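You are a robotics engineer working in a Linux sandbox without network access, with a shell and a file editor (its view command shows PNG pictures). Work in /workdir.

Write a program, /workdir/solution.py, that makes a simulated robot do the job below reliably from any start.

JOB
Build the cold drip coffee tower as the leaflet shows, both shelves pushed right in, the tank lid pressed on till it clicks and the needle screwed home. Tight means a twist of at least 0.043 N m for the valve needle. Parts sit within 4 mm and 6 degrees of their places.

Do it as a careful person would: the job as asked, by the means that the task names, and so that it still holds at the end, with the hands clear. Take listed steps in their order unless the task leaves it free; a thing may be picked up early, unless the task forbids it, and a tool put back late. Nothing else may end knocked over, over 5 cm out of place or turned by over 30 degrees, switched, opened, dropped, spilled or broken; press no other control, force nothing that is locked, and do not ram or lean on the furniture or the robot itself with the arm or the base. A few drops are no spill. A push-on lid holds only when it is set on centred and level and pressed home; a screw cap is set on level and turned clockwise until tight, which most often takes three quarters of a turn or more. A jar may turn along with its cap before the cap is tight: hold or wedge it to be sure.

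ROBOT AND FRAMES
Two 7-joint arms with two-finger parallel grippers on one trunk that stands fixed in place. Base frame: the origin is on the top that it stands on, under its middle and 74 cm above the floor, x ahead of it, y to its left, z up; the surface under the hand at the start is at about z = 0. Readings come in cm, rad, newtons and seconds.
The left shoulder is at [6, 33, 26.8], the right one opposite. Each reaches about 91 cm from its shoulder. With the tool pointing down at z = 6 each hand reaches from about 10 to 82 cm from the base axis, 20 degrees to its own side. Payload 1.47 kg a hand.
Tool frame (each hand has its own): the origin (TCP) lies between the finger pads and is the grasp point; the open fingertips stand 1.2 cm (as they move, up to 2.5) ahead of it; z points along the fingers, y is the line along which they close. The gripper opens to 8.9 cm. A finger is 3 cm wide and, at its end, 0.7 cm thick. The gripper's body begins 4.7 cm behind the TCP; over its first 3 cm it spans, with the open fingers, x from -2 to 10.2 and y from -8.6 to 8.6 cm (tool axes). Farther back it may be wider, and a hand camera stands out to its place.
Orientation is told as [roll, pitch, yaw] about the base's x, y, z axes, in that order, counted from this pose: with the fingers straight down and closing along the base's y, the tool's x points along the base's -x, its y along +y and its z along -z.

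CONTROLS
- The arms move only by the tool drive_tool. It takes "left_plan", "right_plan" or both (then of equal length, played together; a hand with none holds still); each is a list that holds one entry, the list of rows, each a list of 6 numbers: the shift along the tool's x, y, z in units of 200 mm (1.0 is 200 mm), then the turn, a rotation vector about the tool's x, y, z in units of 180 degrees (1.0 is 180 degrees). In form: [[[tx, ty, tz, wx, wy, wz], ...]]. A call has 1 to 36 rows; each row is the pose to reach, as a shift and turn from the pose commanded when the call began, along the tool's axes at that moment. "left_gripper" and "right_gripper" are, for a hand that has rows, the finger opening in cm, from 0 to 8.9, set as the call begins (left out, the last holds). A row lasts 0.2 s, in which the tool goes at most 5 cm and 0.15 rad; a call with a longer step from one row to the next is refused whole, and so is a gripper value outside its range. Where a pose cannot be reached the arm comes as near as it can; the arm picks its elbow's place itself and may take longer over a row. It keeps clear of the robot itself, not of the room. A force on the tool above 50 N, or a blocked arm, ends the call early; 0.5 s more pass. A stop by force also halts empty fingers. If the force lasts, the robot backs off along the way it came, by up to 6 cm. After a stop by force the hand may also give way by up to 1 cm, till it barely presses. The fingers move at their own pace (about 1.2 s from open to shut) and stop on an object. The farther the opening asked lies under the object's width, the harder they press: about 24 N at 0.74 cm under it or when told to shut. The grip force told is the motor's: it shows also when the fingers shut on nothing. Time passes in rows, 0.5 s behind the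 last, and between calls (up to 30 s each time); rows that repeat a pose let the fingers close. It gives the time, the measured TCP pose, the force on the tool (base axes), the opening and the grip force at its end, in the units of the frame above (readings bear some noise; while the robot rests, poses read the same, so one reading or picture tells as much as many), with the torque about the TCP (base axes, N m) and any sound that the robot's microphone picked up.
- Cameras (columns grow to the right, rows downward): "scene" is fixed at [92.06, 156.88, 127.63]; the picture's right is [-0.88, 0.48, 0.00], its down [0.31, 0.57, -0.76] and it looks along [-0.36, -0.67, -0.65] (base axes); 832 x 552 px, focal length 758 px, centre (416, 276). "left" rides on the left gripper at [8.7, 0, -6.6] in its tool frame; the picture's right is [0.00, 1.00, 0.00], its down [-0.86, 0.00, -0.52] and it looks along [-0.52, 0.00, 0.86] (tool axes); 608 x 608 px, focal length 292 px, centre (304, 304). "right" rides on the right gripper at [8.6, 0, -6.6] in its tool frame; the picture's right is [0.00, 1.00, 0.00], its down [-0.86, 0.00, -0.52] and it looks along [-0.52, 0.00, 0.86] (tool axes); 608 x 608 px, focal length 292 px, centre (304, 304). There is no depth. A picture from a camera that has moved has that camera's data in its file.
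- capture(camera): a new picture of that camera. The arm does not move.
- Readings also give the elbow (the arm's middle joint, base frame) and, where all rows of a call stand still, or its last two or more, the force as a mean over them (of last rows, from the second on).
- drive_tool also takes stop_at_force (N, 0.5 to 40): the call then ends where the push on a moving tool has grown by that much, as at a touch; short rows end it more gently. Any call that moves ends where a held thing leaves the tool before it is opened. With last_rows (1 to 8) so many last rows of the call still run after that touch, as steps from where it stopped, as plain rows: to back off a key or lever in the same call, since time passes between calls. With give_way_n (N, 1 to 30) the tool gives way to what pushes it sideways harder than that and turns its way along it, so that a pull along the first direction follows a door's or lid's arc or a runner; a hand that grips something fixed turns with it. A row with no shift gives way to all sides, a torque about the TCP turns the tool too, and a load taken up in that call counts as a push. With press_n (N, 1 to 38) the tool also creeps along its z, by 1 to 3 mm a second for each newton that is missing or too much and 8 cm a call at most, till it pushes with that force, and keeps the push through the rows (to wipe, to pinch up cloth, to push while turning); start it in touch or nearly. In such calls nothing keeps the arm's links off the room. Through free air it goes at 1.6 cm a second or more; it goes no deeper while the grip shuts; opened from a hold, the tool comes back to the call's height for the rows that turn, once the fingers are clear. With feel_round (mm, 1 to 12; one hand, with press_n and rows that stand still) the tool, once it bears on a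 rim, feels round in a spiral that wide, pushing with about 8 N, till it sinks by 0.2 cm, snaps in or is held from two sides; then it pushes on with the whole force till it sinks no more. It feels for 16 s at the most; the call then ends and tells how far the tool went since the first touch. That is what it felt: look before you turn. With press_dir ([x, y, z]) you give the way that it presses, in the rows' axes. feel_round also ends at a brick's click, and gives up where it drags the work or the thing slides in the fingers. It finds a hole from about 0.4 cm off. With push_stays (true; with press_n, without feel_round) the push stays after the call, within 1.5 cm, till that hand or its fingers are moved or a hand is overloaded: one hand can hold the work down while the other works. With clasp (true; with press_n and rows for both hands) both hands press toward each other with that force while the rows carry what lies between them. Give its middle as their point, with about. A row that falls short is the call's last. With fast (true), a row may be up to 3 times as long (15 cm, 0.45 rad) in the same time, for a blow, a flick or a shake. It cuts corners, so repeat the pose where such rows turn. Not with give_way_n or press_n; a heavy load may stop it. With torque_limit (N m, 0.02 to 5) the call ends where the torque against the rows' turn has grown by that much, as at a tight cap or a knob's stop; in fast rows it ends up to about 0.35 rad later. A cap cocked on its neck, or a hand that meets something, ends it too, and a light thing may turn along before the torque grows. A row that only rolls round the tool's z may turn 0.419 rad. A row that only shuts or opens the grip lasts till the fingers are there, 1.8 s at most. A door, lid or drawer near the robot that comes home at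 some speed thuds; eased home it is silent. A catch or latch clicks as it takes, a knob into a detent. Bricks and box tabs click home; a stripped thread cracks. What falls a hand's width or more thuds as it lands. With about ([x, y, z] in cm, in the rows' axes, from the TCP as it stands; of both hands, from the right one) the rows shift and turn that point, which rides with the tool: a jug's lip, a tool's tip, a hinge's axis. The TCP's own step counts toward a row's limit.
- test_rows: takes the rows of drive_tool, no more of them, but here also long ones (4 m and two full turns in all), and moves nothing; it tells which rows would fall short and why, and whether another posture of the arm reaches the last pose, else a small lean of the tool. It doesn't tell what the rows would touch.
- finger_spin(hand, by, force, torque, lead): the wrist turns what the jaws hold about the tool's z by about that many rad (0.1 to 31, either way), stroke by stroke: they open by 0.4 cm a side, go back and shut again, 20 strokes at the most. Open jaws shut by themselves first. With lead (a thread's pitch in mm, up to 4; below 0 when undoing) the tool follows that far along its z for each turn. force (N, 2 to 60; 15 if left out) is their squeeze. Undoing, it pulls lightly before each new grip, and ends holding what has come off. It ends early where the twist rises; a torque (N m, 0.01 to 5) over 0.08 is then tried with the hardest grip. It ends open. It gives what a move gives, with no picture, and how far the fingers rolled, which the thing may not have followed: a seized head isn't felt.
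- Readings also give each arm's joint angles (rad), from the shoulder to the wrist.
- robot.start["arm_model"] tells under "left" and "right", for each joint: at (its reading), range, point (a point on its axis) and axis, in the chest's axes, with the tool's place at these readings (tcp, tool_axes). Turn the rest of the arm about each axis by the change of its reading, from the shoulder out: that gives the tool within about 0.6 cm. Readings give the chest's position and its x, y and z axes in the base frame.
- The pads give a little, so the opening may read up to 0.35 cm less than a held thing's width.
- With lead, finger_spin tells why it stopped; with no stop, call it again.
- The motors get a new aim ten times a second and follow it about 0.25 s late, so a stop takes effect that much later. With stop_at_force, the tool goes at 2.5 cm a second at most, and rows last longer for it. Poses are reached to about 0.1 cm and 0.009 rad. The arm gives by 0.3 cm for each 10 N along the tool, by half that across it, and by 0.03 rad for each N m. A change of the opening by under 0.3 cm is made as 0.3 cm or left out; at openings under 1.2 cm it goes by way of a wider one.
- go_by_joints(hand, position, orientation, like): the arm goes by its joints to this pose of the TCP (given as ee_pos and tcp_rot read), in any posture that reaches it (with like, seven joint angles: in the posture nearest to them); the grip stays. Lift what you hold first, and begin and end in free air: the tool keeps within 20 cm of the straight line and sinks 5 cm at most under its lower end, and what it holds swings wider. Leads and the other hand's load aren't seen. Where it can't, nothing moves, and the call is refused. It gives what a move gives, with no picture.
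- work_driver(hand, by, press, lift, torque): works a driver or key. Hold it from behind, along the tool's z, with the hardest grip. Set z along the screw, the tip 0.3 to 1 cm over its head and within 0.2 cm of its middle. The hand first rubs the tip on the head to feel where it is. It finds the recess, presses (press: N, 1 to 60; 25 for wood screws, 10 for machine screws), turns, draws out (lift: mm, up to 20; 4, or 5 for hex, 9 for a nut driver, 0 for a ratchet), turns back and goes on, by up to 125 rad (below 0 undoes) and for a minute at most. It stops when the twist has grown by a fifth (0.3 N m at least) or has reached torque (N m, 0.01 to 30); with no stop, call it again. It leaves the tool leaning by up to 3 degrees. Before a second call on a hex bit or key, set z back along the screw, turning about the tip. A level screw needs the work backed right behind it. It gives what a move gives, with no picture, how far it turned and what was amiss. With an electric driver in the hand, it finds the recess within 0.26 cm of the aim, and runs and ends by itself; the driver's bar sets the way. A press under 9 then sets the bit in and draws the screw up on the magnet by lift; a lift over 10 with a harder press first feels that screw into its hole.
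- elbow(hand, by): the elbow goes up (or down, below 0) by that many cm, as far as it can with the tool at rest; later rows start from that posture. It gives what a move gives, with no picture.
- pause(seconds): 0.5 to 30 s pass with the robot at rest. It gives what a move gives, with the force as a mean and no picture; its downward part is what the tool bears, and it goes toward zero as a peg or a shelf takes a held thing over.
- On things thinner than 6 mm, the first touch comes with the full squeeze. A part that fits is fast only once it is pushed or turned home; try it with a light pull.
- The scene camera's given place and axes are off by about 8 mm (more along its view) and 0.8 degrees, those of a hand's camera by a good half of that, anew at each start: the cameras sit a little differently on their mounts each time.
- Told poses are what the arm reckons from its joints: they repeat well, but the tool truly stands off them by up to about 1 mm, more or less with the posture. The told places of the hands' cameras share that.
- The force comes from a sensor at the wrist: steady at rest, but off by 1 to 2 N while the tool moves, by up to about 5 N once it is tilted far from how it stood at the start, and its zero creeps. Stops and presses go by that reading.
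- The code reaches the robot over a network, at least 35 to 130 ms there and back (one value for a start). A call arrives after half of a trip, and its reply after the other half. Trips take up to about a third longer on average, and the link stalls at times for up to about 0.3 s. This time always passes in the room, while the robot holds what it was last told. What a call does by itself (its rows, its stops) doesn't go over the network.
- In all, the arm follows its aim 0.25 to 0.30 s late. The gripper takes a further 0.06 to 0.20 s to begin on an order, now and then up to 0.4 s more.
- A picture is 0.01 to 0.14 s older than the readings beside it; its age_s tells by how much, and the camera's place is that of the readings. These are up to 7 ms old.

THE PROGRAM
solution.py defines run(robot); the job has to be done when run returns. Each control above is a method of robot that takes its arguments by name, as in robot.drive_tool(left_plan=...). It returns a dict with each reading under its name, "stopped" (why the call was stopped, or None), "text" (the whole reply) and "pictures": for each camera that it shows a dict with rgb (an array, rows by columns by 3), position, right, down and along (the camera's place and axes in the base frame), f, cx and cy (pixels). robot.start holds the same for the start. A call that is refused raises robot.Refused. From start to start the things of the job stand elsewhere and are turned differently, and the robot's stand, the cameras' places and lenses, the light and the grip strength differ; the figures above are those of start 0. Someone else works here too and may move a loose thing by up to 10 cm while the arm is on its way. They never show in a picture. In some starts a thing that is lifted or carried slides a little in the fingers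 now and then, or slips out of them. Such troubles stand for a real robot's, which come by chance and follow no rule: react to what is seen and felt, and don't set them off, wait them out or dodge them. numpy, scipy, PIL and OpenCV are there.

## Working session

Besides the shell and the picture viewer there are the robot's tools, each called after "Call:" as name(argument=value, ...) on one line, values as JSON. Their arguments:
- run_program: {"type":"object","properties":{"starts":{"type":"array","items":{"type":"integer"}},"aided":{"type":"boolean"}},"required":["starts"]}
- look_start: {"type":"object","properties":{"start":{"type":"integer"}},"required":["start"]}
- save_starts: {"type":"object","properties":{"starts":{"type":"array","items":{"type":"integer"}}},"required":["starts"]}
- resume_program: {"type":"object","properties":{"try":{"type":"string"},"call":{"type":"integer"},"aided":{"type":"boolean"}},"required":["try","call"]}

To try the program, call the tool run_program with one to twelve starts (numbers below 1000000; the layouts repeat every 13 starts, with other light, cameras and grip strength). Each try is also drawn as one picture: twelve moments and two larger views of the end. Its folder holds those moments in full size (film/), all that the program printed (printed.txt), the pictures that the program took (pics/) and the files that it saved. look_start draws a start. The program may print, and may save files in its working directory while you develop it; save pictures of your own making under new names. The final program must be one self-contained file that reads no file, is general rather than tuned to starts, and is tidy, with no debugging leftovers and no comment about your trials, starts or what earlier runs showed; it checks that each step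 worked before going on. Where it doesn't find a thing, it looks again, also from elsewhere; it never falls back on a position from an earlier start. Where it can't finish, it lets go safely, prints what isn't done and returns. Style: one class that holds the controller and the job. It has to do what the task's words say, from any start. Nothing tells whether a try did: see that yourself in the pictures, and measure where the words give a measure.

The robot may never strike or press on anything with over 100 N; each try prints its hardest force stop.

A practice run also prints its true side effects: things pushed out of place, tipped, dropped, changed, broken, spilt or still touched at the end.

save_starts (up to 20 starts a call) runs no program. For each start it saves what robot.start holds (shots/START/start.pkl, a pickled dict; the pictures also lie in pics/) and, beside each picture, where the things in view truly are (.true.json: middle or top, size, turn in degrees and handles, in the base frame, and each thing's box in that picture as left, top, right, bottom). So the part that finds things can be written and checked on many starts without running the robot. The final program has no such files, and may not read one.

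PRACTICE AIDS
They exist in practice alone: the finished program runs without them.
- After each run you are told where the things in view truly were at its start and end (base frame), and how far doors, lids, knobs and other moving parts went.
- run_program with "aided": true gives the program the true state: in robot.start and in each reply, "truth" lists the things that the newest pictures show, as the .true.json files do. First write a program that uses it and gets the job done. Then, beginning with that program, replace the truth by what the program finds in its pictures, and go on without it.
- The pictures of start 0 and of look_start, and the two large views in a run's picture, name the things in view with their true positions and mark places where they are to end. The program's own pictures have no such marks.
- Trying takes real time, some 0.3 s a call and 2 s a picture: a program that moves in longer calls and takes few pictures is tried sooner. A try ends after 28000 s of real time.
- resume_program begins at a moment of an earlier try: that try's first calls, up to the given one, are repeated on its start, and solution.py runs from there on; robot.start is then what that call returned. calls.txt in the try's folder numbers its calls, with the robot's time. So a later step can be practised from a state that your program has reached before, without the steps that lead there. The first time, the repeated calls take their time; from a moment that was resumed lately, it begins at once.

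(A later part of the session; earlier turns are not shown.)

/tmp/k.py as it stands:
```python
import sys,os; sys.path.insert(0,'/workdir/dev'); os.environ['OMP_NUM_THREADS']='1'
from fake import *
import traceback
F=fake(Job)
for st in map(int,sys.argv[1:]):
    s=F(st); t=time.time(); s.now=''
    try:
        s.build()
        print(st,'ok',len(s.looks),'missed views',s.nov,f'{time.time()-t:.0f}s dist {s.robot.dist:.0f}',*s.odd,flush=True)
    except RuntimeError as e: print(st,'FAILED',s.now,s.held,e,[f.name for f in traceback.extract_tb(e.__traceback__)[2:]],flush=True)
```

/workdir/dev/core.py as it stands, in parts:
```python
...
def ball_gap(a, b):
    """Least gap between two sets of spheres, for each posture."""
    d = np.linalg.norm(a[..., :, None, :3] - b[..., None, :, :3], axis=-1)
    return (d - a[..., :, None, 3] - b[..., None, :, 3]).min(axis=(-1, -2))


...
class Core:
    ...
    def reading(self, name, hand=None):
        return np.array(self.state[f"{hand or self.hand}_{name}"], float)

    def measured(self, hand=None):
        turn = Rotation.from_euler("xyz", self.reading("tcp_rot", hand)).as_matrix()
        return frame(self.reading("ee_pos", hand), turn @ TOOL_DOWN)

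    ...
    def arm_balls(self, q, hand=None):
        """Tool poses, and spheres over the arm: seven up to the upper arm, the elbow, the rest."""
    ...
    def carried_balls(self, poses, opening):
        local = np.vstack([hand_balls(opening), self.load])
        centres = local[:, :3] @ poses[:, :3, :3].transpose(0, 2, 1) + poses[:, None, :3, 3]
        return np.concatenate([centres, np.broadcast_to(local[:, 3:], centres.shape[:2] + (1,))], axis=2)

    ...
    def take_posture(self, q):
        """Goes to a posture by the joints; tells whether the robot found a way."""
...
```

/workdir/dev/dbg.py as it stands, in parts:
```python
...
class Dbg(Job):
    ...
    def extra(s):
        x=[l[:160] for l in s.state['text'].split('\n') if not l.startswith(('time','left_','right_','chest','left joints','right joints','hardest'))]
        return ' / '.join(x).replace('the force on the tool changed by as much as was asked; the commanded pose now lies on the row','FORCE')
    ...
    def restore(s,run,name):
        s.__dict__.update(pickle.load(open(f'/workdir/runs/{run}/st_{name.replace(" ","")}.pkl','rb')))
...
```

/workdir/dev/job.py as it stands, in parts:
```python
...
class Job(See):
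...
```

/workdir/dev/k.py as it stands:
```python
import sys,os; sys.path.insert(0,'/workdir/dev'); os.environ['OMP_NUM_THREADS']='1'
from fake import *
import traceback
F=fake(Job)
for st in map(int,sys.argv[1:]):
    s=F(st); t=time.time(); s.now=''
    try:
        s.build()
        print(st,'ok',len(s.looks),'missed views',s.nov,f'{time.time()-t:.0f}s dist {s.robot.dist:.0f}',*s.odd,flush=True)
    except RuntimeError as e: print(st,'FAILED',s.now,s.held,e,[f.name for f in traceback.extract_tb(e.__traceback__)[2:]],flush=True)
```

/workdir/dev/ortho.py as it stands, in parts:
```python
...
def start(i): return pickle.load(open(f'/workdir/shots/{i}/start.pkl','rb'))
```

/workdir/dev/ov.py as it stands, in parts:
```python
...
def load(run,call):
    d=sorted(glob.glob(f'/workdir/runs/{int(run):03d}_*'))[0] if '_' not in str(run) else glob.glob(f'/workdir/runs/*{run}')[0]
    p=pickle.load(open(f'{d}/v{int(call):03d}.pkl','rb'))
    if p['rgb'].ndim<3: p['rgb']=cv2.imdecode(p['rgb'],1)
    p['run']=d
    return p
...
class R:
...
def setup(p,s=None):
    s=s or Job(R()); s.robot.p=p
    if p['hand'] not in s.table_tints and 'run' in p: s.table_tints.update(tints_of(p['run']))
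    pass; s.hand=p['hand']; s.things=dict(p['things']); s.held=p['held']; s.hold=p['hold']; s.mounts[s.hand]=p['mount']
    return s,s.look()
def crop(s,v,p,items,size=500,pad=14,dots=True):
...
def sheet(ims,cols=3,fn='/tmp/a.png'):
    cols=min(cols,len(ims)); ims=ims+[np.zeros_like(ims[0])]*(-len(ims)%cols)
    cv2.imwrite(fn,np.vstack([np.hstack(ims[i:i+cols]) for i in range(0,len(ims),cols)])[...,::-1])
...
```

View /tmp/a.png

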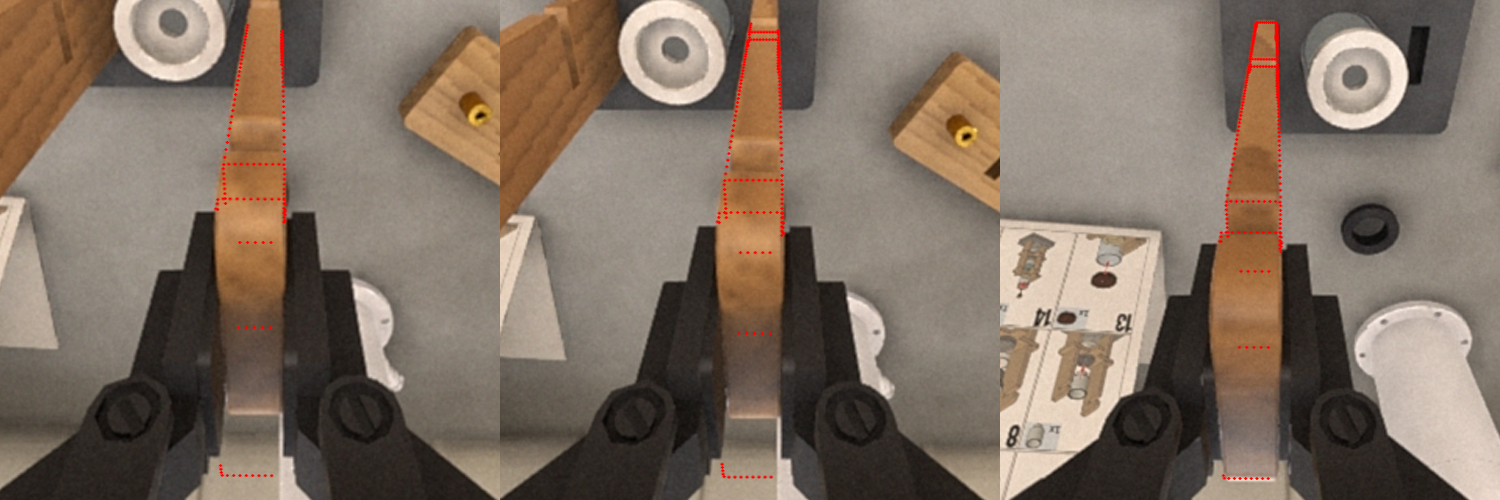

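```bash
cd /workdir/runs; cat > /tmp/sl.py <<'E'
import glob,re
for d in sorted(glob.glob('/workdir/runs/0[3-5]*/log.txt')):
    L=open(d).read().split('\n'); last=None
    for i,l in enumerate(L):
        if ' belief ' in l and i>2 and 'TRUE' in L[i-3]:
            m=re.match(r'#(\d+)\s+belief \[(\S+) (\S+) (\S+) y(\S+) t(\S+)\]',l); x,y,z=map(float,m.groups()[1:4])
            name=re.match(r'#\d+ hold (.*?) [\d.]+ \[',L[i-1]).group(1)
            T=[(abs(float(a)-x)+abs(float(b)-y),float(a),float(b),float(c),float(t)) for a,b,c,t in re.findall(r'\[(\S+), (\S+)\] z\[(\S+), \S+\] y\S+ t(\S+)',L[i-3])]
            if not T: continue
            _,a,b,c,t=min(T)
            z1=float(re.findall(r'\[(.*?)\]',L[i-1])[0].split()[2])
            if abs(c-z)>0.25 or abs(z1)>0.25 or t>3: print(d.split('/')[-2],m.group(1),name,f'dz {c-z:.2f} dxy {a-x:.2f} {b-y:.2f} t{t}|',L[i-2].split(name)[1][:50],'|',L[i-1].split(name)[1][:50])
E
python3 /tmp/sl.py | cut -c1-210
```

```text
036_start5 109 first upright dz -0.04 dxy -0.01 -0.07 t0.0|  0.82 [ 0.02  0.01 -0.  ] [0.09 0.38 0.09] |  0.92 [0.06 0.01 0.49] [0.09 0.02 0.02]
038_start17 294 upper shelf dz -11.66 dxy 1.66 -0.45 t1.0|  0.75 [ 0.01 -0.01 -0.  ] [ 0.11 -0.   -0.17] |  0.77 [ 0.08  0.   -0.09] [-0.25  0.3  -0.02]
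038_start21 341 lid dz -0.33 dxy 0.01 -0.06 t6.0|  0.40 [0.14 0.   0.  ] [0. 0. 0.] |  0.81 [-0.06 -0.01  0.47] [ 0.05 -5.01  0.01]
041_start6 376 upper shelf dz -11.77 dxy -1.15 -0.07 t1.0|  0.90 [-0.01  0.01 -0.  ] [ 0.01 -0.02 -0.07] |  0.91 [ 0.    0.01 -0.01] [ 0.01  0.01 -0.07]
044_start27 294 upper shelf dz -11.97 dxy -0.30 0.79 t4.0|  0.52 [-0.03  0.01  0.  ] [-0.34 -0.    0.17] |  0.81 [0.05 0.01 0.02] [-0.59 -1.2  -0.09]
044_start34 274 upper shelf dz -11.62 dxy 1.17 -1.28 t0.0|  0.81 [-0.02  0.   -0.  ] [-0.09  0.01  0.17] |  0.82 [ 0.    0.   -0.04] [-0.08  0.22  0.17]
044_start35 293 upper shelf dz -11.59 dxy 1.68 -0.04 t0.0|  0.69 [ 0.05 -0.   -0.  ] [-0.05 -0.01  0.21] |  0.86 [ 0.17 -0.03 -0.14] [0.29 0.48 0.37]
048_start53 293 upper shelf dz -11.70 dxy 0.60 -1.60 t0.0|  0.72 [-0.  0. -0.] [-0.01  0.03 -0.22] |  0.73 [ 0.01  0.   -0.03] [-0.01  0.33 -0.22]
048_start54 54 carafe dz -0.71 dxy 0.04 0.00 t1.0|  0.23 [ 0.14  0.03 -0.  ] [-0.18  0.    0.01] |  0.45 [ 0.31 -0.02  0.47] [ 0.14 -2.84  0.  ]
048_start54 61 carafe dz -0.32 dxy 0.09 0.00 t2.0|  0.44 [ 0.01 -0.01  0.  ] [-0.    0.02 -0.01] |  0.64 [-0.27 -0.01  0.42] [-0.07  1.23 -0.01]
048_start54 175 lower shelf dz -0.23 dxy 0.04 -1.56 t4.0|  0.49 [ 0.19 -0.    0.  ] [-0.16  0.01  0.12] |  0.82 [-0.15 -0.   -0.02] [-0.04  4.21  0.02]
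048_start55 331 upper shelf dz -11.79 dxy -0.23 0.28 t1.0|  0.48 [-0.01  0.   -0.  ] [-0.24 -0.02  0.31] |  0.87 [0.06 0.01 0.02] [-0.7  -1.48  0.03]
048_start55 335 upper shelf dz -11.70 dxy 1.05 -1.22 t1.0|  0.76 [ 0.05 -0.01  0.  ] [0.12 0.08 0.11] |  0.81 [-0.02 -0.01  0.  ] [ 0.17  0.44 -0.01]
048_start55 496 needle dz -0.26 dxy 0.11 -0.64 t1.0|  0.55 [ 0.05 -0.01 -0.  ] [ 0.01 -0.    0.3 ] |  0.70 [ 0.03 -0.01  0.23] [ 0.02 -3.39  0.12]
048_start57 417 needle dz -0.15 dxy 0.07 -0.03 t0.0|  0.71 [ 0.05  0.   -0.  ] [ 0.    0.   -0.05] |  0.64 [-0.1   0.01  0.27] [-0.09 -1.59  0.09]
048_start59 96 ring dz -0.05 dxy 0.05 -0.06 t0.0|  0.53 [ 0.2  -0.01  0.  ] [0.13 0.01 0.  ] |  0.64 [ 0.01 -0.    0.27] [ 0.04 -0.21 -0.  ]
048_start59 427 needle dz -0.17 dxy 0.35 0.06 t8.0|  0.64 [0.21 0.01 0.  ] [-0.14  0.    0.29] |  0.83 [0.23 0.02 0.34] [-0.13  0.42  0.25]
048_start59 457 needle dz -0.17 dxy 0.25 0.07 t8.0|  0.75 [ 0.01 -0.   -0.  ] [0.01 0.   0.03] |  0.84 [ 0.01 -0.   -0.03] [0.   1.58 0.07]
050_start60 197 first upright dz 0.68 dxy 0.56 0.05 t176.0|  0.28 [ 0.02 -0.   -0.  ] [-0.17 -1.92  0.17] |  0.43 [-0.02 -0.01  0.  ] [ 0.06 -2.7   0.02]
050_start60 227 first upright dz 0.64 dxy 0.23 0.03 t179.0|  0.38 [-0.01  0.   -0.  ] [ 0.16 -0.7  -0.12] |  0.35 [-0.08  0.01 -0.  ] [-0.15 -2.23 -0.  ]
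050_start60 257 first upright dz 0.61 dxy 0.09 0.03 t180.0|  0.38 [-0.01 -0.   -0.  ] [ 0.04  0.11 -0.03] |  0.36 [-0.07  0.01  0.  ] [-0.29 -1.44  0.09]
050_start60 287 first upright dz 0.71 dxy 0.08 0.02 t180.0|  0.38 [-0.01  0.   -0.  ] [ 0.03  0.18 -0.02] |  0.36 [-0.06  0.01 -0.  ] [-0.31 -1.36  0.1 ]
050_start60 317 first upright dz 0.71 dxy -0.02 -0.06 t180.0|  0.38 [-0.  0. -0.] [0.04 0.12 0.01] |  0.36 [-0.05  0.01 -0.  ] [-0.32 -1.48  0.08]
051_start68 188 lower shelf dz -0.26 dxy 0.97 -1.22 t2.0|  0.42 [0.08 0.01 0.  ] [ 0.17  0.01 -0.41] |  0.76 [-0.06 -0.01 -0.04] [0.49 1.92 0.03]
051_start70 121 second upright dz -1.38 dxy 0.10 -0.13 t2.0|  0.74 [ 0.02  0.01 -0.  ] [ 0.3  -0.64 -0.06] |  0.80 [0.28 0.01 0.  ] [ 0.3  -1.34 -0.09]
051_start70 151 second upright dz -1.28 dxy -0.14 0.23 t0.0|  0.79 [ 0.13  0.01 -0.  ] [-0.01  1.02 -0.19] |  0.80 [ 0.18  0.01 -0.  ] [-0.01  0.85 -0.16]
051_start70 184 second upright dz -1.34 dxy 0.03 0.23 t0.0|  0.85 [-0.02  0.01  0.  ] [-0.28  1.1  -0.27] |  0.85 [-0.02  0.01  0.  ] [-0.28  1.1  -0.24]
051_start70 213 second upright dz -1.49 dxy 0.21 0.07 t2.0|  0.78 [ 0.17  0.   -0.  ] [-0.37 -0.2  -0.21] |  0.82 [ 0.28 -0.   -0.  ] [-0.38 -0.54 -0.23]
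051_start70 243 second upright dz -1.40 dxy -0.11 0.28 t0.0|  0.81 [ 0.02 -0.01 -0.  ] [-0.13  1.2   0.07] |  0.81 [ 0.12 -0.01 -0.  ] [-0.14  0.93  0.08]
051_start70 252 second upright dz -1.46 dxy 0.01 -0.13 t2.0|  0.81 [-0.01 -0.01 -0.  ] [ 0.21 -0.24  0.03] |  0.76 [ 0.09 -0.    0.  ] [0.22 0.33 0.08]
051_start70 255 second upright dz -1.48 dxy 0.06 0.06 t2.0|  0.83 [ 0.05  0.02 -0.  ] [-0.04 -0.08 -0.22] |  0.82 [ 0.09  0.02 -0.  ] [-0.04 -0.17 -0.22]
051_start70 262 second upright dz -1.47 dxy 0.08 0.05 t2.0|  0.81 [ 0.03  0.01 -0.  ] [ 0.06 -0.19 -0.14] |  0.83 [0.21 0.01 0.  ] [ 0.08 -0.7  -0.18]
051_start70 293 second upright dz -1.60 dxy -0.05 0.18 t3.0|  0.81 [0.07 0.03 0.  ] [ 0.58 -0.4  -0.24] |  0.80 [0.09 0.03 0.  ] [ 0.59 -0.46 -0.23]
051_start70 297 second upright dz -1.56 dxy -0.02 0.15 t2.0|  0.80 [ 0.06  0.02 -0.  ] [-0.01 -0.53 -0.4 ] |  0.80 [ 0.06  0.03 -0.  ] [-0.   -1.18 -0.52]
051_start70 304 second upright dz -1.56 dxy 0.00 0.27 t2.0|  0.80 [ 0.03  0.01 -0.  ] [-0.09 -0.28 -0.15] |  0.81 [ 0.1   0.01 -0.  ] [-0.12 -1.17 -0.21]
051_start70 313 second upright dz -1.94 dxy 0.11 -0.01 t2.0|  0.77 [-0.06 -0.02  0.  ] [-0.   -0.92  0.2 ] |  0.78 [-0.01 -0.03  0.  ] [-0.02 -1.06  0.23]
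051_start70 317 second upright dz -1.89 dxy -0.03 0.09 t1.0|  0.83 [ 0.09  0.01 -0.  ] [-0.03 -0.2  -0.14] |  0.85 [0.14 0.01 0.  ] [-0.03 -0.36 -0.12]
051_start70 327 second upright dz -1.89 dxy -0.04 -0.02 t1.0|  0.79 [ 0.   -0.03 -0.  ] [-0.01 -0.33  0.16] |  0.71 [ 0.05 -0.02  0.  ] [0.05 0.62 0.08]
051_start76 290 upper shelf dz -11.64 dxy 0.72 -1.52 t1.0|  0.76 [ 0.   -0.01  0.  ] [-0.12  0.05  0.11] |  0.76 [-0.02 -0.01  0.01] [-0.12  0.1   0.12]
051_start77 271 upper shelf dz -11.94 dxy -0.49 0.67 t4.0|  0.62 [-0.03 -0.   -0.  ] [-0.51 -0.01  0.63] |  0.90 [ 0.05 -0.01  0.02] [-0.81 -1.3   0.26]
051_start79 306 upper shelf dz -11.64 dxy 0.77 -1.52 t0.0|  0.80 [ 0. -0. -0.] [-0.02  0.01  0.01] |  0.79 [ 0.01 -0.   -0.01] [-0.02  0.11 -0.  ]
051_start79 439 needle dz -0.04 dxy -0.22 0.33 t5.0|  0.74 [ 0.   -0.02  0.  ] [ 0.07  0.   -0.01] |  0.68 [-0.04 -0.02  0.02] [0.08 0.46 0.01]
```

```bash
cd /workdir/runs; awk -F'[# ]' '$2>=345' 051_start74/log.txt | cut -c1-220 | head -70; echo; awk -F'[# ]' '$2>=190 && $2<=275' 051_start71/log.txt | cut -c1-200 | head -70
```

```text
#348 lowered (0, 0) 0.21 [-0.6 -0.3  0.8]
#352 refit lid 0.87 [ 0.04 -0.03  0.22] [35.40 31.81 29.94 y-64.2 t0.0]
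#352    TRUE lid [35.4, 31.8] z[29.9, 31.5] y162.0 t0
#359 SAVED needle 691.90
#364 refit needle 0.67 [ 0.06 -0.13 -0.  ] [15.28 10.17 0.21 y-10.8 t81.9]
#367 refit needle 0.70 [-0.17  0.12  0.  ] [15.12 10.29 0.21 y-9.9 t81.9]
#369 grip needle 2.31 27.8 [ 0.2  -0.05  0.  ]
#375    TRUE needle [35.3, 31.8] z[34.4, 42.9] y72.0 t0
#375 hold needle 0.60 [-0.05  0.02  0.  ] [-0.06  0.    0.1 ]
#375 hold needle 0.66 [-0.03  0.01 -0.03] [-0.04  5.25  0.04]
#375    belief [35.42 32.49 34.38 y83.7 t5.1]
#375 refit lid 0.11 [0.02 0.02 0.  ] [35.42 31.83 29.94 y-64.2 t0.0]
#377 refit lid 0.86 [0.03 0.   0.  ] [35.43 31.81 29.94 y-64.2 t0.0]
#385 lowered (0, 0) 5.06 [-0.7 -0.2  0.7]
#388 lowered (1, 0) 5.09 [-0.9 -0.3  0.4]
#392 lowered (-1, 0) -0.34 [-0.1 -0.8 -0.4]
#396 refit needle 0.36 [ 0.09 -0.03 -0.2 ] [35.53 31.77 24.95 y83.8 t0.0]
#396    TRUE needle [35.9, 31.6] z[25.0, 33.5] y82.0 t0
#396 SAVED screw 767.20
#401 refit needle 0.24 [ 0.01  0.02 -0.13] [35.54 31.80 24.82 y83.8 t0.0]
#403 refit needle 0.24 [ 0.02  0.02 -0.  ] [35.55 31.79 24.94 y83.8 t0.0]
#405 refit needle 0.10 [0.   0.01 0.  ] [35.53 31.78 24.95 y83.8 t0.0]
#405 needle: the needle is not where it was
#405 SAVED screw 784.00
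#408 refit needle 0.16 [ 0.02 -0.    0.14] [35.55 31.77 25.09 y83.8 t0.0]
#410 refit needle 0.10 [0.01 0.01 0.01] [35.54 31.79 24.95 y83.8 t0.0]
#412 refit needle 0.10 [-0.    0.02 -0.01] [35.52 31.79 24.94 y83.8 t0.0]
#412 needle: the needle is not where it was
#412 SAVED screw 798.20
#415 refit needle 0.24 [-0.01  0.01 -0.11] [35.52 31.78 24.84 y83.8 t0.0]
#417 refit needle 0.16 [0.01 0.01 0.01] [35.54 31.79 24.95 y83.8 t0.0]
#419 refit needle 0.14 [ 0.01  0.01 -0.  ] [35.54 31.78 24.94 y83.8 t0.0]
#419 needle: the needle is not where it was
#419 Not finished: the work on the needle failed. Parts not in place: none.
#420 DONE cpu 190

#192 refit collar 0.81 [-0.27  0.16  0.  ] [18.64 -39.17 0.00 y0.0 t0.0]
#195 refit collar 0.69 [ 0.09 -0.05  0.  ] [18.73 -39.22 0.00 y0.0 t0.0]
#195 flipped 0.30
#196 grip collar 3.97 9.1 [-0.14  0.07  0.04]
#199 CALL go_by_joints it found no way there; nothing moved
#199    from [ 1.24 -0.52 -0.89  2.35  1.98 -0.5   0.49] to [ 1.61 -0.52 -0.96  1.93  1.27  0.01  1.05]
#204    TRUE collar [26.9, -8.6] z[28.8, 30.6] y162.0 t0
#204 hold collar 0.69 [-0.11 -0.01  0.  ] [ 0.12  0.01 -0.  ]
#204 hold collar 0.68 [-0.15 -0.01  0.04] [ 0.11 -0.   -0.01]
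#204    belief [26.96 -8.49 28.71 y65.8 t0.2]
#204 refit lower shelf 0.92 [0.05 0.25 0.  ] [27.63 -14.23 10.66 y95.7 t0.0]
#207 collar: something is in its way
#211    TRUE collar [27.0, -8.4] z[28.8, 30.6] y162.0 t0
#211 hold collar 0.70 [ 0. -0.  0.] [ 0.07  0.01 -0.02]
#211 hold collar 0.69 [-0.04 -0.    0.04] [ 0.06 -0.12 -0.04]
#211    belief [27.01 -8.20 28.73 y66.0 t0.3]
#211 refit lower shelf 0.91 [0.02 0.   0.  ] [27.65 -14.23 10.66 y95.7 t0.0]
#214 collar: something is in its way
#226 refit collar 0.85 [-0.02 -0.    0.  ] [38.17 -31.78 0.00 y60.0 t0.0]
#229 refit collar 0.60 [ 0.05 -0.05  0.  ] [38.23 -31.83 0.00 y60.0 t0.0]
#229 flipped 0.29
#230 grip collar 3.92 8.5 [-0.02  0.08 -0.03]
#236    TRUE collar [27.0, -8.4] z[28.8, 30.6] y131.0 t0
#236 hold collar 0.60 [-0.04 -0.02  0.  ] [0.14 0.   0.05]
#236 hold collar 0.64 [-0.09 -0.02  0.09] [ 0.09 -0.76  0.03]
#236    belief [27.07 -8.23 28.77 y35.9 t0.2]
#236 refit lower shelf 0.90 [ 0.05 -0.03  0.  ] [27.70 -14.27 10.66 y95.7 t0.0]
#239 collar: something is in its way
#243    TRUE collar [27.1, -8.4] z[28.8, 30.6] y131.0 t0
#243 hold collar 0.61 [-0.   -0.01  0.  ] [0.05 0.   0.02]
#243 hold collar 0.64 [-0.04 -0.01  0.08] [ 0.01 -0.61 -0.01]
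#243    belief [27.11 -8.26 28.79 y35.9 t0.1]
#243 refit lower shelf 0.86 [-0.03 -0.03  0.  ] [27.68 -14.30 10.66 y95.7 t0.0]
#250 lowered (0, 0) 0.27 [-0.2 -0.2  0.3]
#254 refit collar 0.92 [-0.03  0.02 -0.02] [27.64 -14.28 10.83 y35.9 t0.0]
#254    TRUE collar [27.7, -14.4] z[10.8, 12.6] y130.0 t0
#254 SAVED glass 520.70
#258 refit glass 0.98 [-0.17  0.35  0.  ] [33.93 -58.99 0.00 y0.0 t0.0]
#261 refit glass 0.84 [ 0.03 -0.07  0.  ] [33.95 -59.05 0.00 y0.0 t0.0]
#262 grip glass 4.93 27.6 [-0.01  0.07  0.01]
#268    TRUE glass [27.0, -8.4] z[28.7, 34.8] y105.0 t0
#268 hold glass 0.74 [ 0.01 -0.02 -0.  ] [ 0.02 -0.01  0.  ]
#268 hold glass 0.77 [ 0.09 -0.02 -0.03] [ 0.09 -0.68  0.  ]
#268    belief [27.09 -8.28 28.72 y95.7 t0.1]
#268 refit collar 0.95 [-0.    0.05  0.  ] [27.64 -14.24 10.83 y35.9 t0.0]
#275 lowered (0, 0) -0.02 [-0.3 -0.5  0.4]
```

```bash
cd /workdir/runs; cat /tmp/all.txt; grep -h "GO off" 04[4-9]*/log.txt 05*/log.txt | cut -c1-200 | head -20; grep -c "found no way" 051*/log.txt; cd ../dev; python3 ov.py 051_start74 375:needle:x 375:needle; cp /tmp/a.png /tmp/b.png; python3 - <<'E'
import sys; sys.path.insert(0,'/workdir/dev')
from ov import *
ims=[]
for r,c in (('051_start74',375),('051_start79',439),('048_start59',427),('051_start68',438),('048_start55',496),('048_start57',417)):
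    p=load(r,c); s,v=setup(p); ims.append(crop(s,v,p,[('needle',v['tool']@s.hold)],pad=30))
sheet(ims)
E
```

```text
#50 GO off by 10.95 from [-1.12 -0.25 -0.07  1.88  0.36  1.37 -1.23] plan [-1.82 -0.53  0.24  1.99 -0.11  2.    2.53] got [-1.38 -0.39  0.12  1.92  0.1   1.62  0.39] stopped (left hand): the force on 
#365 GO off by 20.87 from [ 1.37 -0.09 -0.18  1.81  1.74 -1.55  1.71] plan [ 0.65 -0.3   0.33  2.67  1.49 -1.34  2.39] got [-0.61 -1.25  1.08  2.49  2.67 -0.34  1.45] None
#368 GO off by 7.26 from [-0.84 -1.05  0.98  2.13  2.19  0.04  1.73] plan [-1.08 -0.87  0.88  1.79  1.67  0.45  2.05] got [-0.8  -0.64  0.9   1.79  1.4   0.17  2.08] None
#414 GO off by 25.61 from [ 0.68 -0.64 -0.89  2.77  2.66 -0.94 -1.79] plan [ 0.85 -0.44 -0.32  2.66  1.91 -1.34  0.91] got [ 0.59 -1.12 -0.9   2.74  2.38 -1.04 -1.15] stopped (left hand): the arm was 
#415 GO off by 18.01 from [ 0.59 -1.12 -0.9   2.74  2.38 -1.04 -1.15] plan [ 0.76 -0.69 -0.4   2.69  2.01 -1.3   0.62] got [ 0.59 -1.12 -0.87  2.74  2.32 -1.01 -0.97] stopped (left hand): the arm was 
051_start68/log.txt:1
051_start69/log.txt:0
051_start70/log.txt:0
051_start71/log.txt:2
051_start72/log.txt:0
051_start73/log.txt:0
051_start74/log.txt:0
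051_start75/log.txt:0
051_start76/log.txt:3
051_start77/log.txt:0
051_start78/log.txt:0
051_start79/log.txt:2
```

View /tmp/a.png

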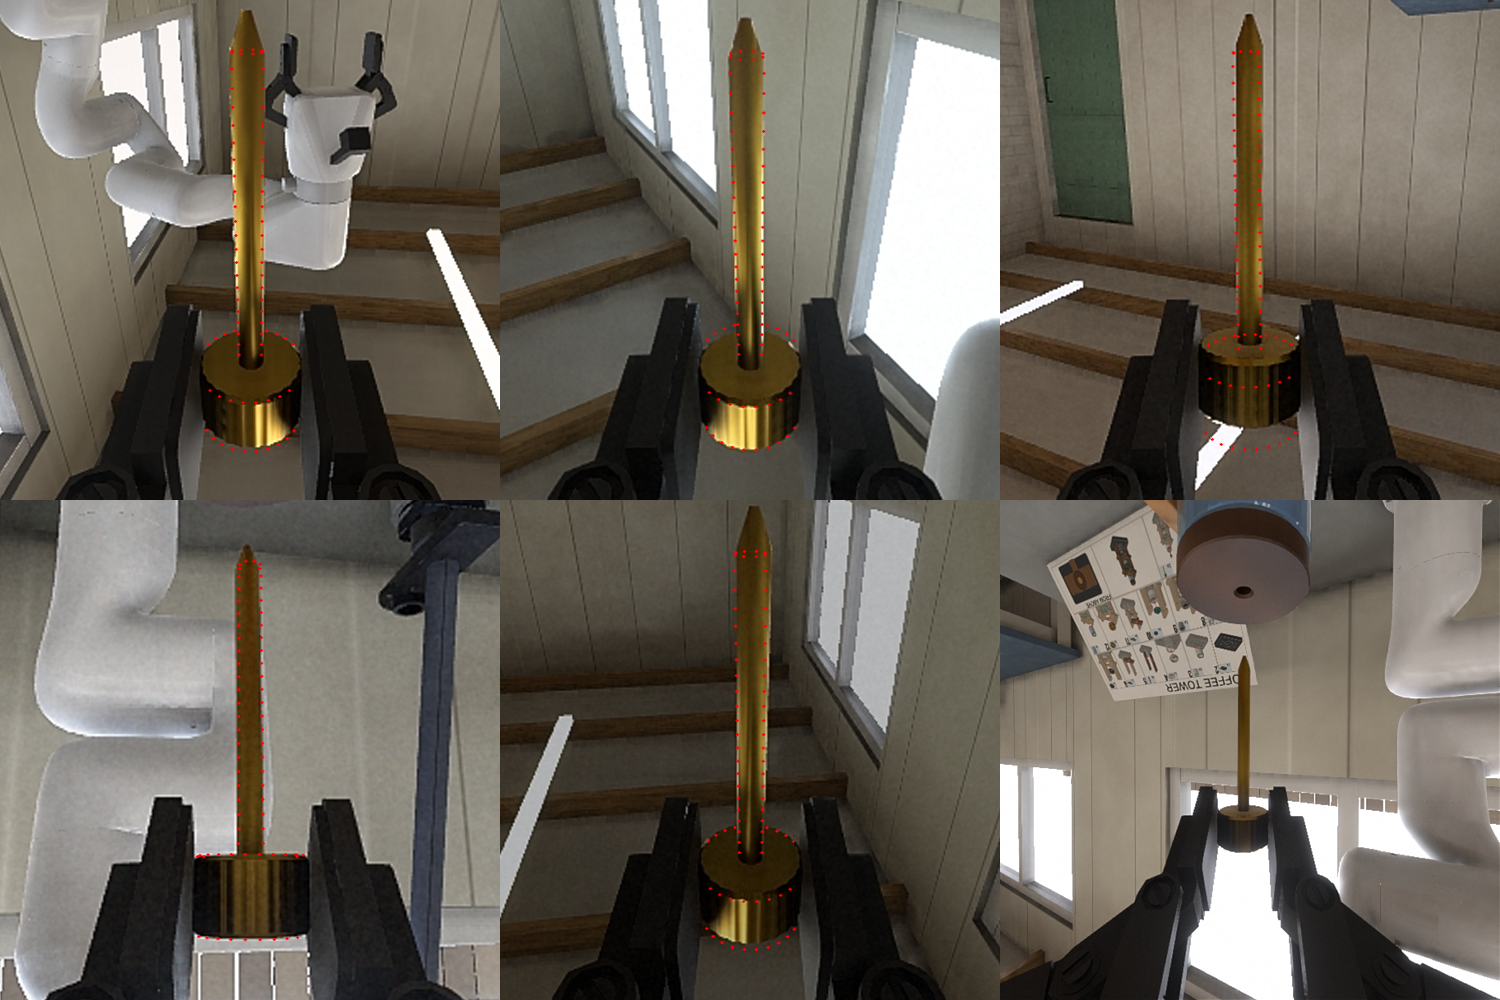

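```bash
cd /workdir/dev; cat /tmp/all.txt; cat > /tmp/g.py <<'E'
import sys; sys.path.insert(0,'/workdir/dev')
from ov import *
import re
np.set_printoptions(precision=2,suppress=True,linewidth=200)
s=Job(R())
print(s.chains['left']['low'],s.chains['left']['high'],np.array(s.state['arm_model']['left']['range']).T)
def gaps(q,hand,op=2.4):
    s.hand=hand; q=np.atleast_2d(q); poses,arm=s.arm_balls(q); hb=s.carried_balls(poses,op); outer=np.concatenate([arm[:,12:],hb],1)
    d=np.linalg.norm(outer[:,:,None,:3]-arm[:,None,:8,:3],axis=-1)-outer[:,:,None,3]-arm[:,None,:8,3]
    return np.c_[ball_gap(outer,arm[:,:8]),ball_gap(outer,MAST),ball_gap(arm[:,6:12],MAST),ball_gap(hb,arm[:,8:14]),ball_gap(arm[:,11:],arm[:,:5]),poses[:,:3,3]], np.unravel_index(d[0].argmin(),d[0].shape)
for q in ([0.85,-0.44,-0.32,2.66,1.91,-1.34,0.91],[0.76,-0.69,-0.4,2.69,2.01,-1.3,0.62],[0.68,-0.64,-0.89,2.77,2.66,-0.94,-1.79],[0.59,-1.12,-0.9,2.74,2.38,-1.04,-1.15],[0.65,-0.3,0.33,2.67,1.49,-1.34,2.39],[-1.08,-0.87,0.88,1.79,1.67,0.45,2.05]):
    for h in HANDS[:1]: print(h,*gaps(q,h),s.arm_balls(q)[1][0,8:10,:3].ravel())
print(gaps(np.linspace([0.68,-0.64,-0.89,2.77,2.66,-0.94,-1.79],[0.85,-0.44,-0.32,2.66,1.91,-1.34,0.91],8),'left')[0])
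Q=[]
for f in glob.glob('/workdir/runs/0[45]*/v*.pkl'):
    p=pickle.load(open(f,'rb'))
    if p['hand']=='left' and p['q'][5]<-0.9: Q.append(np.r_[p['q'],gaps(p['q'],'left',p['opening'])[0][0]])
Q=np.array(Q); print(len(Q)); print(Q[np.argsort(Q[:,7])[:6]]); print(Q[np.argsort(Q[:,10])[:6]]); print(Q[np.argsort(-Q[:,3])[:6]])
E
python3 /tmp/g.py; grep -l "GO off" ../runs/04[4-9]*/log.txt
```

```text
[-3.   -1.2  -2.    0.3  -3.05 -1.66 -3.05] [3.   1.9  2.   3.16 3.05 3.   3.05] [[-3.05 -2.02 -3.05 -0.05 -3.05 -1.66 -3.05]
 [ 3.05  2.06  3.05  3.16  3.05  3.11  3.05]]
left [[11.43 29.38 29.72  4.52 12.65 34.45 44.88 31.58]] (np.int64(0), np.int64(6)) [ 1.98 40.07 55.44  5.39 45.53 54.57]
left [[11.07 32.54 30.74  4.79 12.04 30.09 48.91 29.22]] (np.int64(0), np.int64(6)) [-3.41 44.76 52.49 -0.7  50.44 50.87]
left [[ 5.52 35.88 29.81  7.04  7.17 19.07 39.36 12.07]] (np.int64(38), np.int64(2)) [-2.99 45.5  52.29 -3.56 51.23 49.27]
left [[ 9.21 42.33 31.15  6.44  9.83 23.39 45.01 15.81]] (np.int64(33), np.int64(3)) [-12.45  50.29  42.51 -12.05  54.88  37.93]
left [[10.09 20.35 22.47  4.52 11.19 40.95 25.23 41.92]] (np.int64(1), np.int64(5)) [ 1.85 34.01 56.27  7.18 37.69 56.9 ]
left [[18.48 23.92  8.06 11.96 26.7  55.63 13.73 72.  ]] (np.int64(0), np.int64(7)) [ 0.02 13.24 48.27 -2.11 18.04 52.09]
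[[ 5.52 35.88 29.81  7.04  7.17 19.07 39.36 12.07]
 [ 6.98 37.41 29.84  6.7   8.21 19.95 42.05 13.31]
 [ 8.13 37.53 29.86  6.35  9.35 21.49 44.42 15.17]
 [ 9.39 35.96 29.86  6.   10.54 23.61 46.26 17.6 ]
 [10.94 34.36 29.85  5.64 11.77 26.15 47.34 20.56]
 [11.12 32.73 29.82  5.27 12.25 28.95 47.53 23.96]
 [11.28 31.08 29.78  4.9  12.43 31.79 46.72 27.67]
 [11.43 29.38 29.72  4.52 12.65 34.45 44.88 31.58]]
55
[[-1.44 -0.71  1.03  2.66 -2.43 -1.02  1.66  2.94 30.3  14.49  6.54  4.57 26.64 32.89 13.41]
 [ 1.28  0.69 -1.7   2.65 -2.69 -1.12  2.23  3.73 29.15 18.69  5.92 10.21 16.69 35.89 11.77]
 [ 1.46 -0.61 -0.48  2.81  2.8  -0.9  -1.87  3.97 18.18 32.41  7.27  5.2  16.6  23.91 13.46]
 [ 1.45 -0.6  -0.48  2.81  2.8  -0.9  -1.88  3.98 18.31 32.39  7.27  5.25 16.64 23.97 13.42]
 [ 1.46 -0.6  -0.48  2.81  2.8  -0.9  -1.87  3.99 18.22 32.36  7.26  5.27 16.71 24.   13.48]
 [ 1.13 -0.68 -1.06  2.75  2.66 -1.02 -2.08  4.37 30.66 33.3   6.53  7.56 18.34 35.02 12.01]]
[[-0.18 -0.26  0.07  1.56 -2.89 -1.51  2.53 19.46 41.03 24.72  3.39 31.11 35.69 29.77 47.88]
 [-1.34 -0.34  1.41  1.76 -2.81 -1.44  0.05 12.15 34.67 21.24  3.87 25.89 36.39 20.06 32.91]
 [ 2.28 -0.4  -1.34  1.81  2.75 -1.44 -1.29 18.39 35.03 32.96  3.89 28.78 33.54 15.72 32.23]
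 [ 2.28 -0.37 -1.36  1.8   2.78 -1.43 -1.32 18.43 35.15 32.69  3.9  28.86 33.5  15.73 32.24]
 [-1.33 -0.28  1.45  1.75 -2.85 -1.43  0.11 12.26 34.68 22.28  3.94 25.92 36.37 20.06 32.94]
 [ 1.65 -0.33 -1.1   1.87  2.85 -1.43 -1.03 18.05 39.44 31.64  3.95 28.08 34.88 25.81 33.08]]
[[ 1.46 -0.61 -0.48  2.81  2.8  -0.9  -1.87  3.97 18.18 32.41  7.27  5.2  16.6  23.91 13.46]
 [ 1.45 -0.6  -0.48  2.81  2.8  -0.9  -1.88  3.98 18.31 32.39  7.27  5.25 16.64 23.97 13.42]
 [ 1.46 -0.6  -0.48  2.81  2.8  -0.9  -1.87  3.99 18.22 32.36  7.26  5.27 16.71 24.   13.48]
 [ 1.7  -0.8  -0.95  2.78  2.4  -1.04 -0.73  4.5  24.88 37.17  6.43  8.56 23.02 28.02 12.36]
 [ 0.69 -0.65 -0.89  2.78  2.65 -0.94 -1.77  5.38 35.69 29.95  7.07  6.96 19.1  39.2  11.91]
 [ 0.7  -0.65 -0.89  2.78  2.65 -0.94 -1.79  5.34 35.64 30.01  7.07  7.   19.11 39.16 11.86]]
../runs/044_start33/log.txt
../runs/044_start37/log.txt
```

View /workdir/runs/051_start68/film.png

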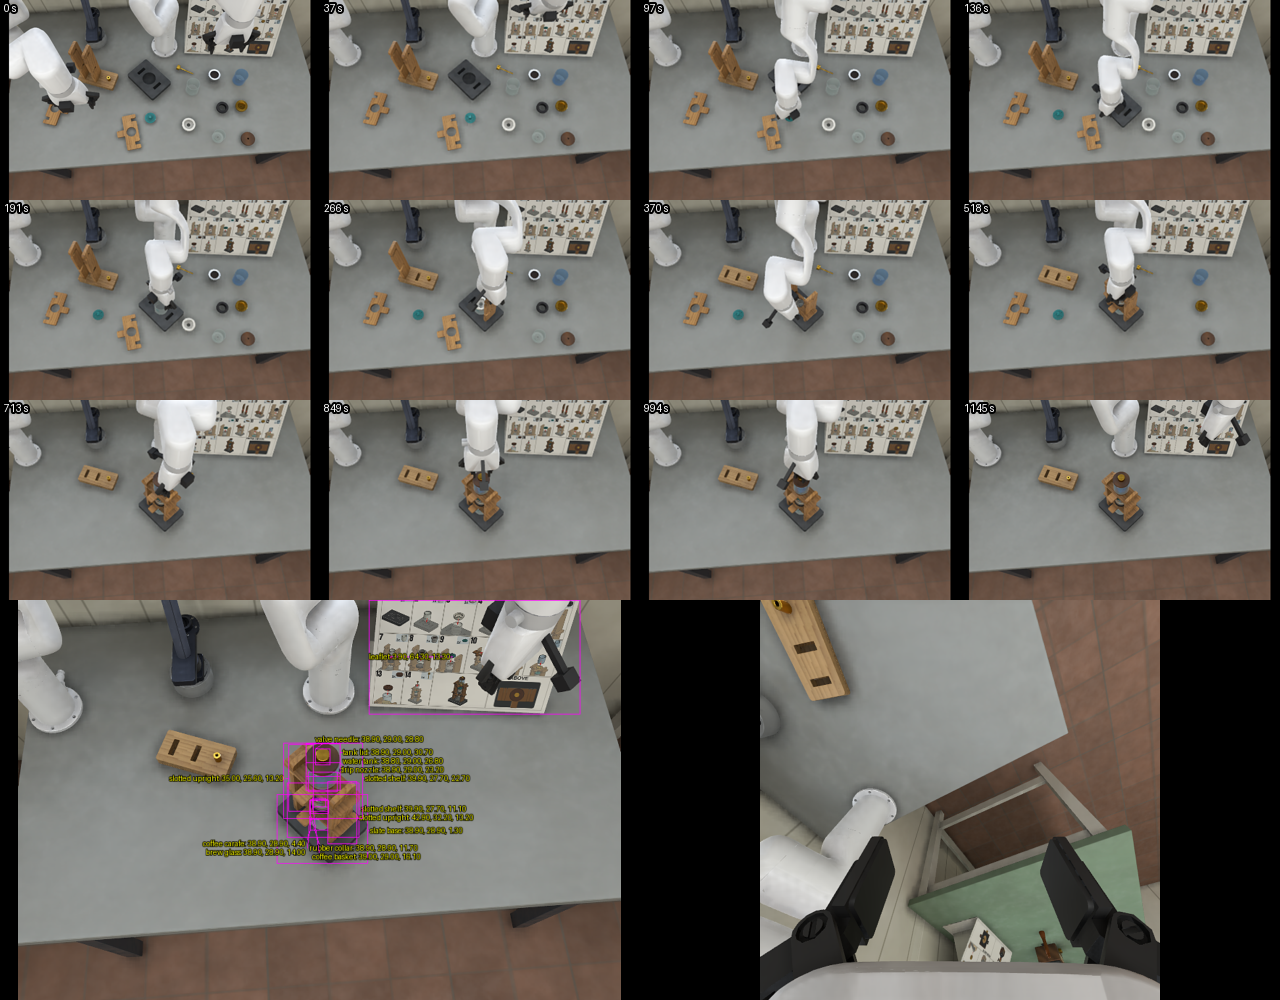

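```bash
cd /workdir; cat /tmp/all.txt; cat > solution.py <<'E'
import sys
sys.path.insert(0,'/workdir/dev')
from dbg import *
def run(robot):
    st=pickle.load(open('/workdir/shots/3/start.pkl','rb'))
    for k in ('arm_model','chest position','chest axes'): robot.start.setdefault(k,st[k])
    s=Dbg(robot); s.restore('051_start68','needle'); s.aims={h:s.measured(h) for h in HANDS}
    a=s.reading('joint angles'); b=np.array([0.85,-0.44,-0.32,2.66,1.91,-1.34,0.91]); print(a)
    for t in np.linspace(0,1,9)[1:]:
        q=a+(b-a)*t; t0=s.state['time']
        try: ok=s.take_posture(q)
        except RuntimeError as e: print(e); break
        print(t,ok,q,s.reading('joint angles')-q,round(s.state['time']-t0,1),s.extra())
E
```

```text
(no output)
```

Call:
resume_program(try="051_start68", call=413, aided=true)

```text
start 68: the program ran to its end; ended at 745 s after 8 calls; force stops 0; side effects: tower needle is still touched; picture: runs/052_start68/film.png
truly, at the start (base frame, cm): slate base middle [24.1, 24.6, 1.3], turned 40.0 degrees; slotted upright middle [19.3, -3.9, 12.8], turned 69.0 degrees; slotted shelf middle [48.3, 13.9, 0.5], turned 8.0 degrees; slotted upright middle [21.3, 1.2, 12.8], turned 69.0 degrees; slotted shelf middle [35.2, -16.5, 0.5], turned 163.0 degrees; coffee carafe middle [30.4, 43.7, 3.6], turned -33.0 degrees; funnel ring middle [46.8, 40.3, 0.9], turned 170.0 degrees; rubber collar middle [40.2, 56.0, 0.9], turned -9.0 degrees; brew glass middle [53.5, 51.8, 3.1], turned -137.0 degrees; coffee basket middle [25.1, 54.2, 2.0], turned -32.0 degrees; shower plate middle [42.5, 23.9, 1.2], turned 1.0 degrees; drip nozzle middle [40.3, 64.4, 1.2], turned -174.0 degrees; water tank middle [27.5, 65.5, 3.6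], turned -89.0 degrees; tank lid middle [54.9, 64.6, 0.8], turned -177.0 degrees; valve needle middle [20.4, 41.7, 0.8], turned 144.0 degrees; parts block middle [21.3, 1.2, 2.3], turned 69.0 degrees
truly, at the end (base frame, cm): slate base middle [38.9, 28.9, 1.3], turned 40.0 degrees; slotted upright middle [35.0, 25.6, 13.2], turned 40.0 degrees; slotted shelf middle [39.9, 27.7, 11.1], turned 40.0 degrees; slotted upright middle [42.9, 32.2, 13.2], turned 40.0 degrees; slotted shelf middle [39.9, 27.7, 22.7], turned 40.0 degrees; coffee carafe middle [38.9, 28.9, 4.4], turned -83.0 degrees; funnel ring middle [39.0, 28.9, 8.2], turned -180.0 degrees; rubber collar middle [38.9, 28.9, 11.7], turned -89.0 degrees; brew glass middle [38.9, 28.9, 14.0], turned -157.0 degrees; coffee basket middle [38.9, 29.0, 16.1], turned -82.0 degrees; shower plate middle [38.9, 29.0, 18.7], turned 41.0 degrees; drip nozzle middle [38.9, 29.0, 23.2], turned 46.0 degrees; water tank middle [38.8, 29.0, 26.8], turned -138.0 degrees; tank lid middle [38.8, 29.0, 30.7], turned 134.0 degrees; valve needle middle [32.6, 47.4, 29.9], turned -112.0 degrees; leaflet middle [3.9, 64.3, 13.3], turned 83.0 degrees
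[ 0.68 -0.64 -0.89  2.77  2.66 -0.94 -1.79]
0.125 True [ 0.7  -0.62 -0.82  2.76  2.56 -0.99 -1.45] [ 0.01  0.   -0.    0.   -0.   -0.    0.01] 1.2 
0.25 True [ 0.72 -0.59 -0.75  2.74  2.47 -1.04 -1.11] [-0.01  0.01  0.01 -0.    0.01  0.01 -0.01] 1.3 
0.375 True [ 0.74 -0.57 -0.67  2.73  2.38 -1.09 -0.78] [-0.03  0.02  0.02 -0.01  0.01  0.01 -0.02] 1.2 
0.5 True [ 0.77 -0.54 -0.6   2.72  2.28 -1.14 -0.44] [-0.04  0.01  0.03 -0.01  0.01  0.02 -0.02] 1.4 
0.625 True [ 0.79 -0.52 -0.53  2.7   2.19 -1.19 -0.1 ] [-0.05  0.02  0.04 -0.01  0.02  0.02 -0.02] 1.2 
0.75 True [ 0.81 -0.49 -0.46  2.69  2.1  -1.24  0.24] [-0.06  0.01  0.04 -0.    0.01  0.02 -0.02] 1.4 
0.875 True [ 0.83 -0.47 -0.39  2.67  2.   -1.29  0.57] [-0.05  0.01  0.05  0.    0.01  0.02 -0.01] 1.4 
1.0 True [ 0.85 -0.44 -0.32  2.66  1.91 -1.34  0.91] [-0.06  0.01  0.05 -0.    0.01  0.03 -0.01] 1.3
```

```bash
cd /workdir/runs; cat /tmp/all.txt; pgrep -f k.py; cat > /tmp/c.py <<'E'
import sys; sys.path.insert(0,'/workdir/dev')
from ov import *
import re
np.set_printoptions(precision=2,suppress=True,linewidth=200)
for d in sorted(glob.glob('/workdir/runs/04[48]*')+glob.glob('/workdir/runs/051*')):
    if not os.path.exists(d+'/log.txt'): continue
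    L=open(d+'/log.txt').read().split('\n')
    for i,l in enumerate(L):
        if 'refit lower shelf' in l and 'belief' in L[i-1]:
            c=int(l.split()[0][1:]); p=pickle.load(open(f'{d}/v{c:03d}.pkl','rb'))
            H=np.linalg.inv(p['hold']); g=[x for x in L[:i] if 'grip collar' in x][-1]
            print(d[-11:],c,'tcp in collar',H[:3,3],'lean %.2f'%np.arcsin(H[2,0]),'off x %.2f'%p['hold'][0,3],g.split('collar')[1][:11],'|',L[i+1][5:45])
E
sed -i '1i import os' /tmp/c.py; python3 /tmp/c.py; diff <(grep -n "collar" ../dev/built_046.py | cut -d: -f2-) <(cat ../dev/see.py ../dev/job.py | grep "collar") | cut -c1-200
```

```text
044_start26 203 tcp in collar [-0.91  0.52  3.73] lean -0.00 off x -1.04  3.97 10.5  | lowered (0, 0) 0.24 [-0.7 -0.6  1.1]
044_start27 185 tcp in collar [ 0.52 -0.91  3.81] lean -0.00 off x -1.04  3.92 9.9 [ | lowered (0, 0) -0.00 [-0.3  0.1 -0.1]
044_start30 189 tcp in collar [ 0.51 -0.88  3.77] lean -0.00 off x -1.01  3.89 9.9 [ | lowered (0, 0) -0.04 [-0.2 -0.3  1. ]
044_start34 169 tcp in collar [ 1.05 -0.    3.75] lean -0.00 off x -1.03  3.93 10.2  | lowered (0, 0) -0.03 [-0.4 -0.1  0.2]
044_start35 176 tcp in collar [ 1.14 -0.    3.7 ] lean -0.00 off x -1.14  3.99 10.5  | lowered (0, 0) -0.08 [-0.3 -0.3  1. ]
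044_start36 187 tcp in collar [ 0.53 -0.93  3.79] lean 0.00 off x -1.07  3.9 10.1 [ | lowered (0, 0) -0.02 [0.1 0.2 1. ]
044_start37 160 tcp in collar [ 0.55 -0.95  3.75] lean -0.00 off x -1.08  3.92 11.4  | lowered (0, 0) 0.27 [ 0.1 -0.2  0.7]
048_start51 188 tcp in collar [ 0.   -1.12  3.52] lean -0.00 off x -1.12  4.0 7.5 [  | lowered (0, 0) 0.15 [0.6 0.2 0.7]
048_start53 188 tcp in collar [ 0.51 -0.88  3.56] lean -0.01 off x -0.99  3.96 7.6 [ | lowered (0, 0) 0.13 [0.1 0.1 0.5]
048_start54 233 tcp in collar [ 0.92 -0.53  3.51] lean -0.00 off x -1.06  3.91 9.7 [ | lowered (0, 0) 0.14 [ 0.4 -0.2  0.7]
048_start55 232 tcp in collar [ 0.45 -0.77  3.51] lean 0.00 off x -0.90  3.88 9.7 [ | lowered (0, 0) 0.17 [-0.1 -0.2  0.9]
048_start57 188 tcp in collar [0.49 0.85 3.49] lean -0.00 off x -0.97  3.93 7.0 [ | lowered (0, 0) 0.32 [-0.6 -0.2 -0.2]
048_start59 207 tcp in collar [0.49 0.85 3.48] lean -0.00 off x -0.97  3.84 8.4 [ | lowered (0, 0) 0.52 [-0.6  0.4  0.1]
051_start68 228 tcp in collar [ 0.5  -0.87  3.53] lean -0.00 off x -0.99  3.96 8.9 [ | lowered (0, 0) 0.10 [-0.3 -0.6 -0.4]
051_start69 158 tcp in collar [1.07 0.   3.58] lean -0.00 off x -1.06  3.78 8.1 [ | lowered (0, 0) 0.08 [ 0.2  0.3 -0.4]
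051_start71 204 tcp in collar [-0.48 -0.28  3.62] lean 0.20 off x -1.25  3.97 9.1 [ | collar: something is in its way
051_start71 211 tcp in collar [-0.57 -0.32  3.64] lean 0.20 off x -1.36  3.97 9.1 [ | collar: something is in its way
051_start71 236 tcp in collar [-0.49 -0.85  3.51] lean 0.00 off x -1.00  3.92 8.5 [ | collar: something is in its way
051_start71 243 tcp in collar [-0.53 -0.88  3.51] lean 0.00 off x -1.04  3.92 8.5 [ | lowered (0, 0) 0.27 [-0.2 -0.2  0.3]
051_start72 170 tcp in collar [0.5  0.86 3.53] lean 0.00 off x -1.00  3.92 7.2 [ | lowered (0, 0) 0.19 [ 0.2 -0.2 -0.5]
051_start73 160 tcp in collar [ 1.1  -0.    3.48] lean -0.00 off x -1.09  4.0 9.4 [0 | lowered (0, 0) 0.15 [-0.9  0.5  0.5]
051_start74 172 tcp in collar [1.01 0.   3.49] lean -0.00 off x -1.00  3.96 7.8 [ | lowered (0, 0) 0.11 [-0.4  0.2  0.5]
051_start75 185 tcp in collar [ 0.51 -0.89  3.51] lean -0.00 off x -1.03  3.92 8.2 [ | lowered (0, 0) 0.26 [0.4 0.  0.9]
051_start76 157 tcp in collar [ 0.52 -0.89  3.61] lean 0.00 off x -1.03  3.96 8.0 [ | lowered (0, 0) 0.02 [-0.3  0.1  0.9]
051_start77 170 tcp in collar [-0.   -1.06  3.51] lean -0.00 off x -1.06  3.93 7.3 [ | lowered (0, 0) 0.22 [ 0.2 -0.3  1.4]
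051_start78 202 tcp in collar [-0.85  0.49  3.59] lean -0.00 off x -0.97  3.96 11.3  | lowered (0, 0) 0.14 [-0.2 -0.2  0.1]
051_start79 198 tcp in collar [ 0.54 -0.93  3.53] lean -0.00 off x -1.07  3.89 9.1 [ | lowered (0, 0) 0.15 [0.1 0.2 0.3]
2c2
< FALLS = {**dict.fromkeys(("carafe", "ring", "collar", "glass", "nozzle", "tank", "lid"), (90, 180)),
---
> CLEAR, FLAT = ("carafe", "glass", "tank"), ("ring", "collar", "nozzle", "lid")
4c4
< GRIPS = {"carafe": (5.76, 4.4), "ring": (5.76, 0.88), "collar": (5.18, 1.2), "glass": (4.96, 4.5),
---
> GRIPS = {"carafe": (5.76, 4.4), "ring": (5.76, 0.88), "collar": (5.18, 0.95), "glass": (4.96, 4.5),
10,11c10,12
<         kind, squeeze = kind_of(name), COLLAR_SQUEEZE if name == "collar" else 0
<         if opening < (COLLAR_SQUEEZE if self.held == "collar" else self.width) - 0.7:
---
>         """Tells whether the shut fingers have the part between them; the soft collar shows by the force alone."""
>         if name == "collar":
>                 self.grip(COLLAR_SQUEEZE if name == "collar" else 0)
```

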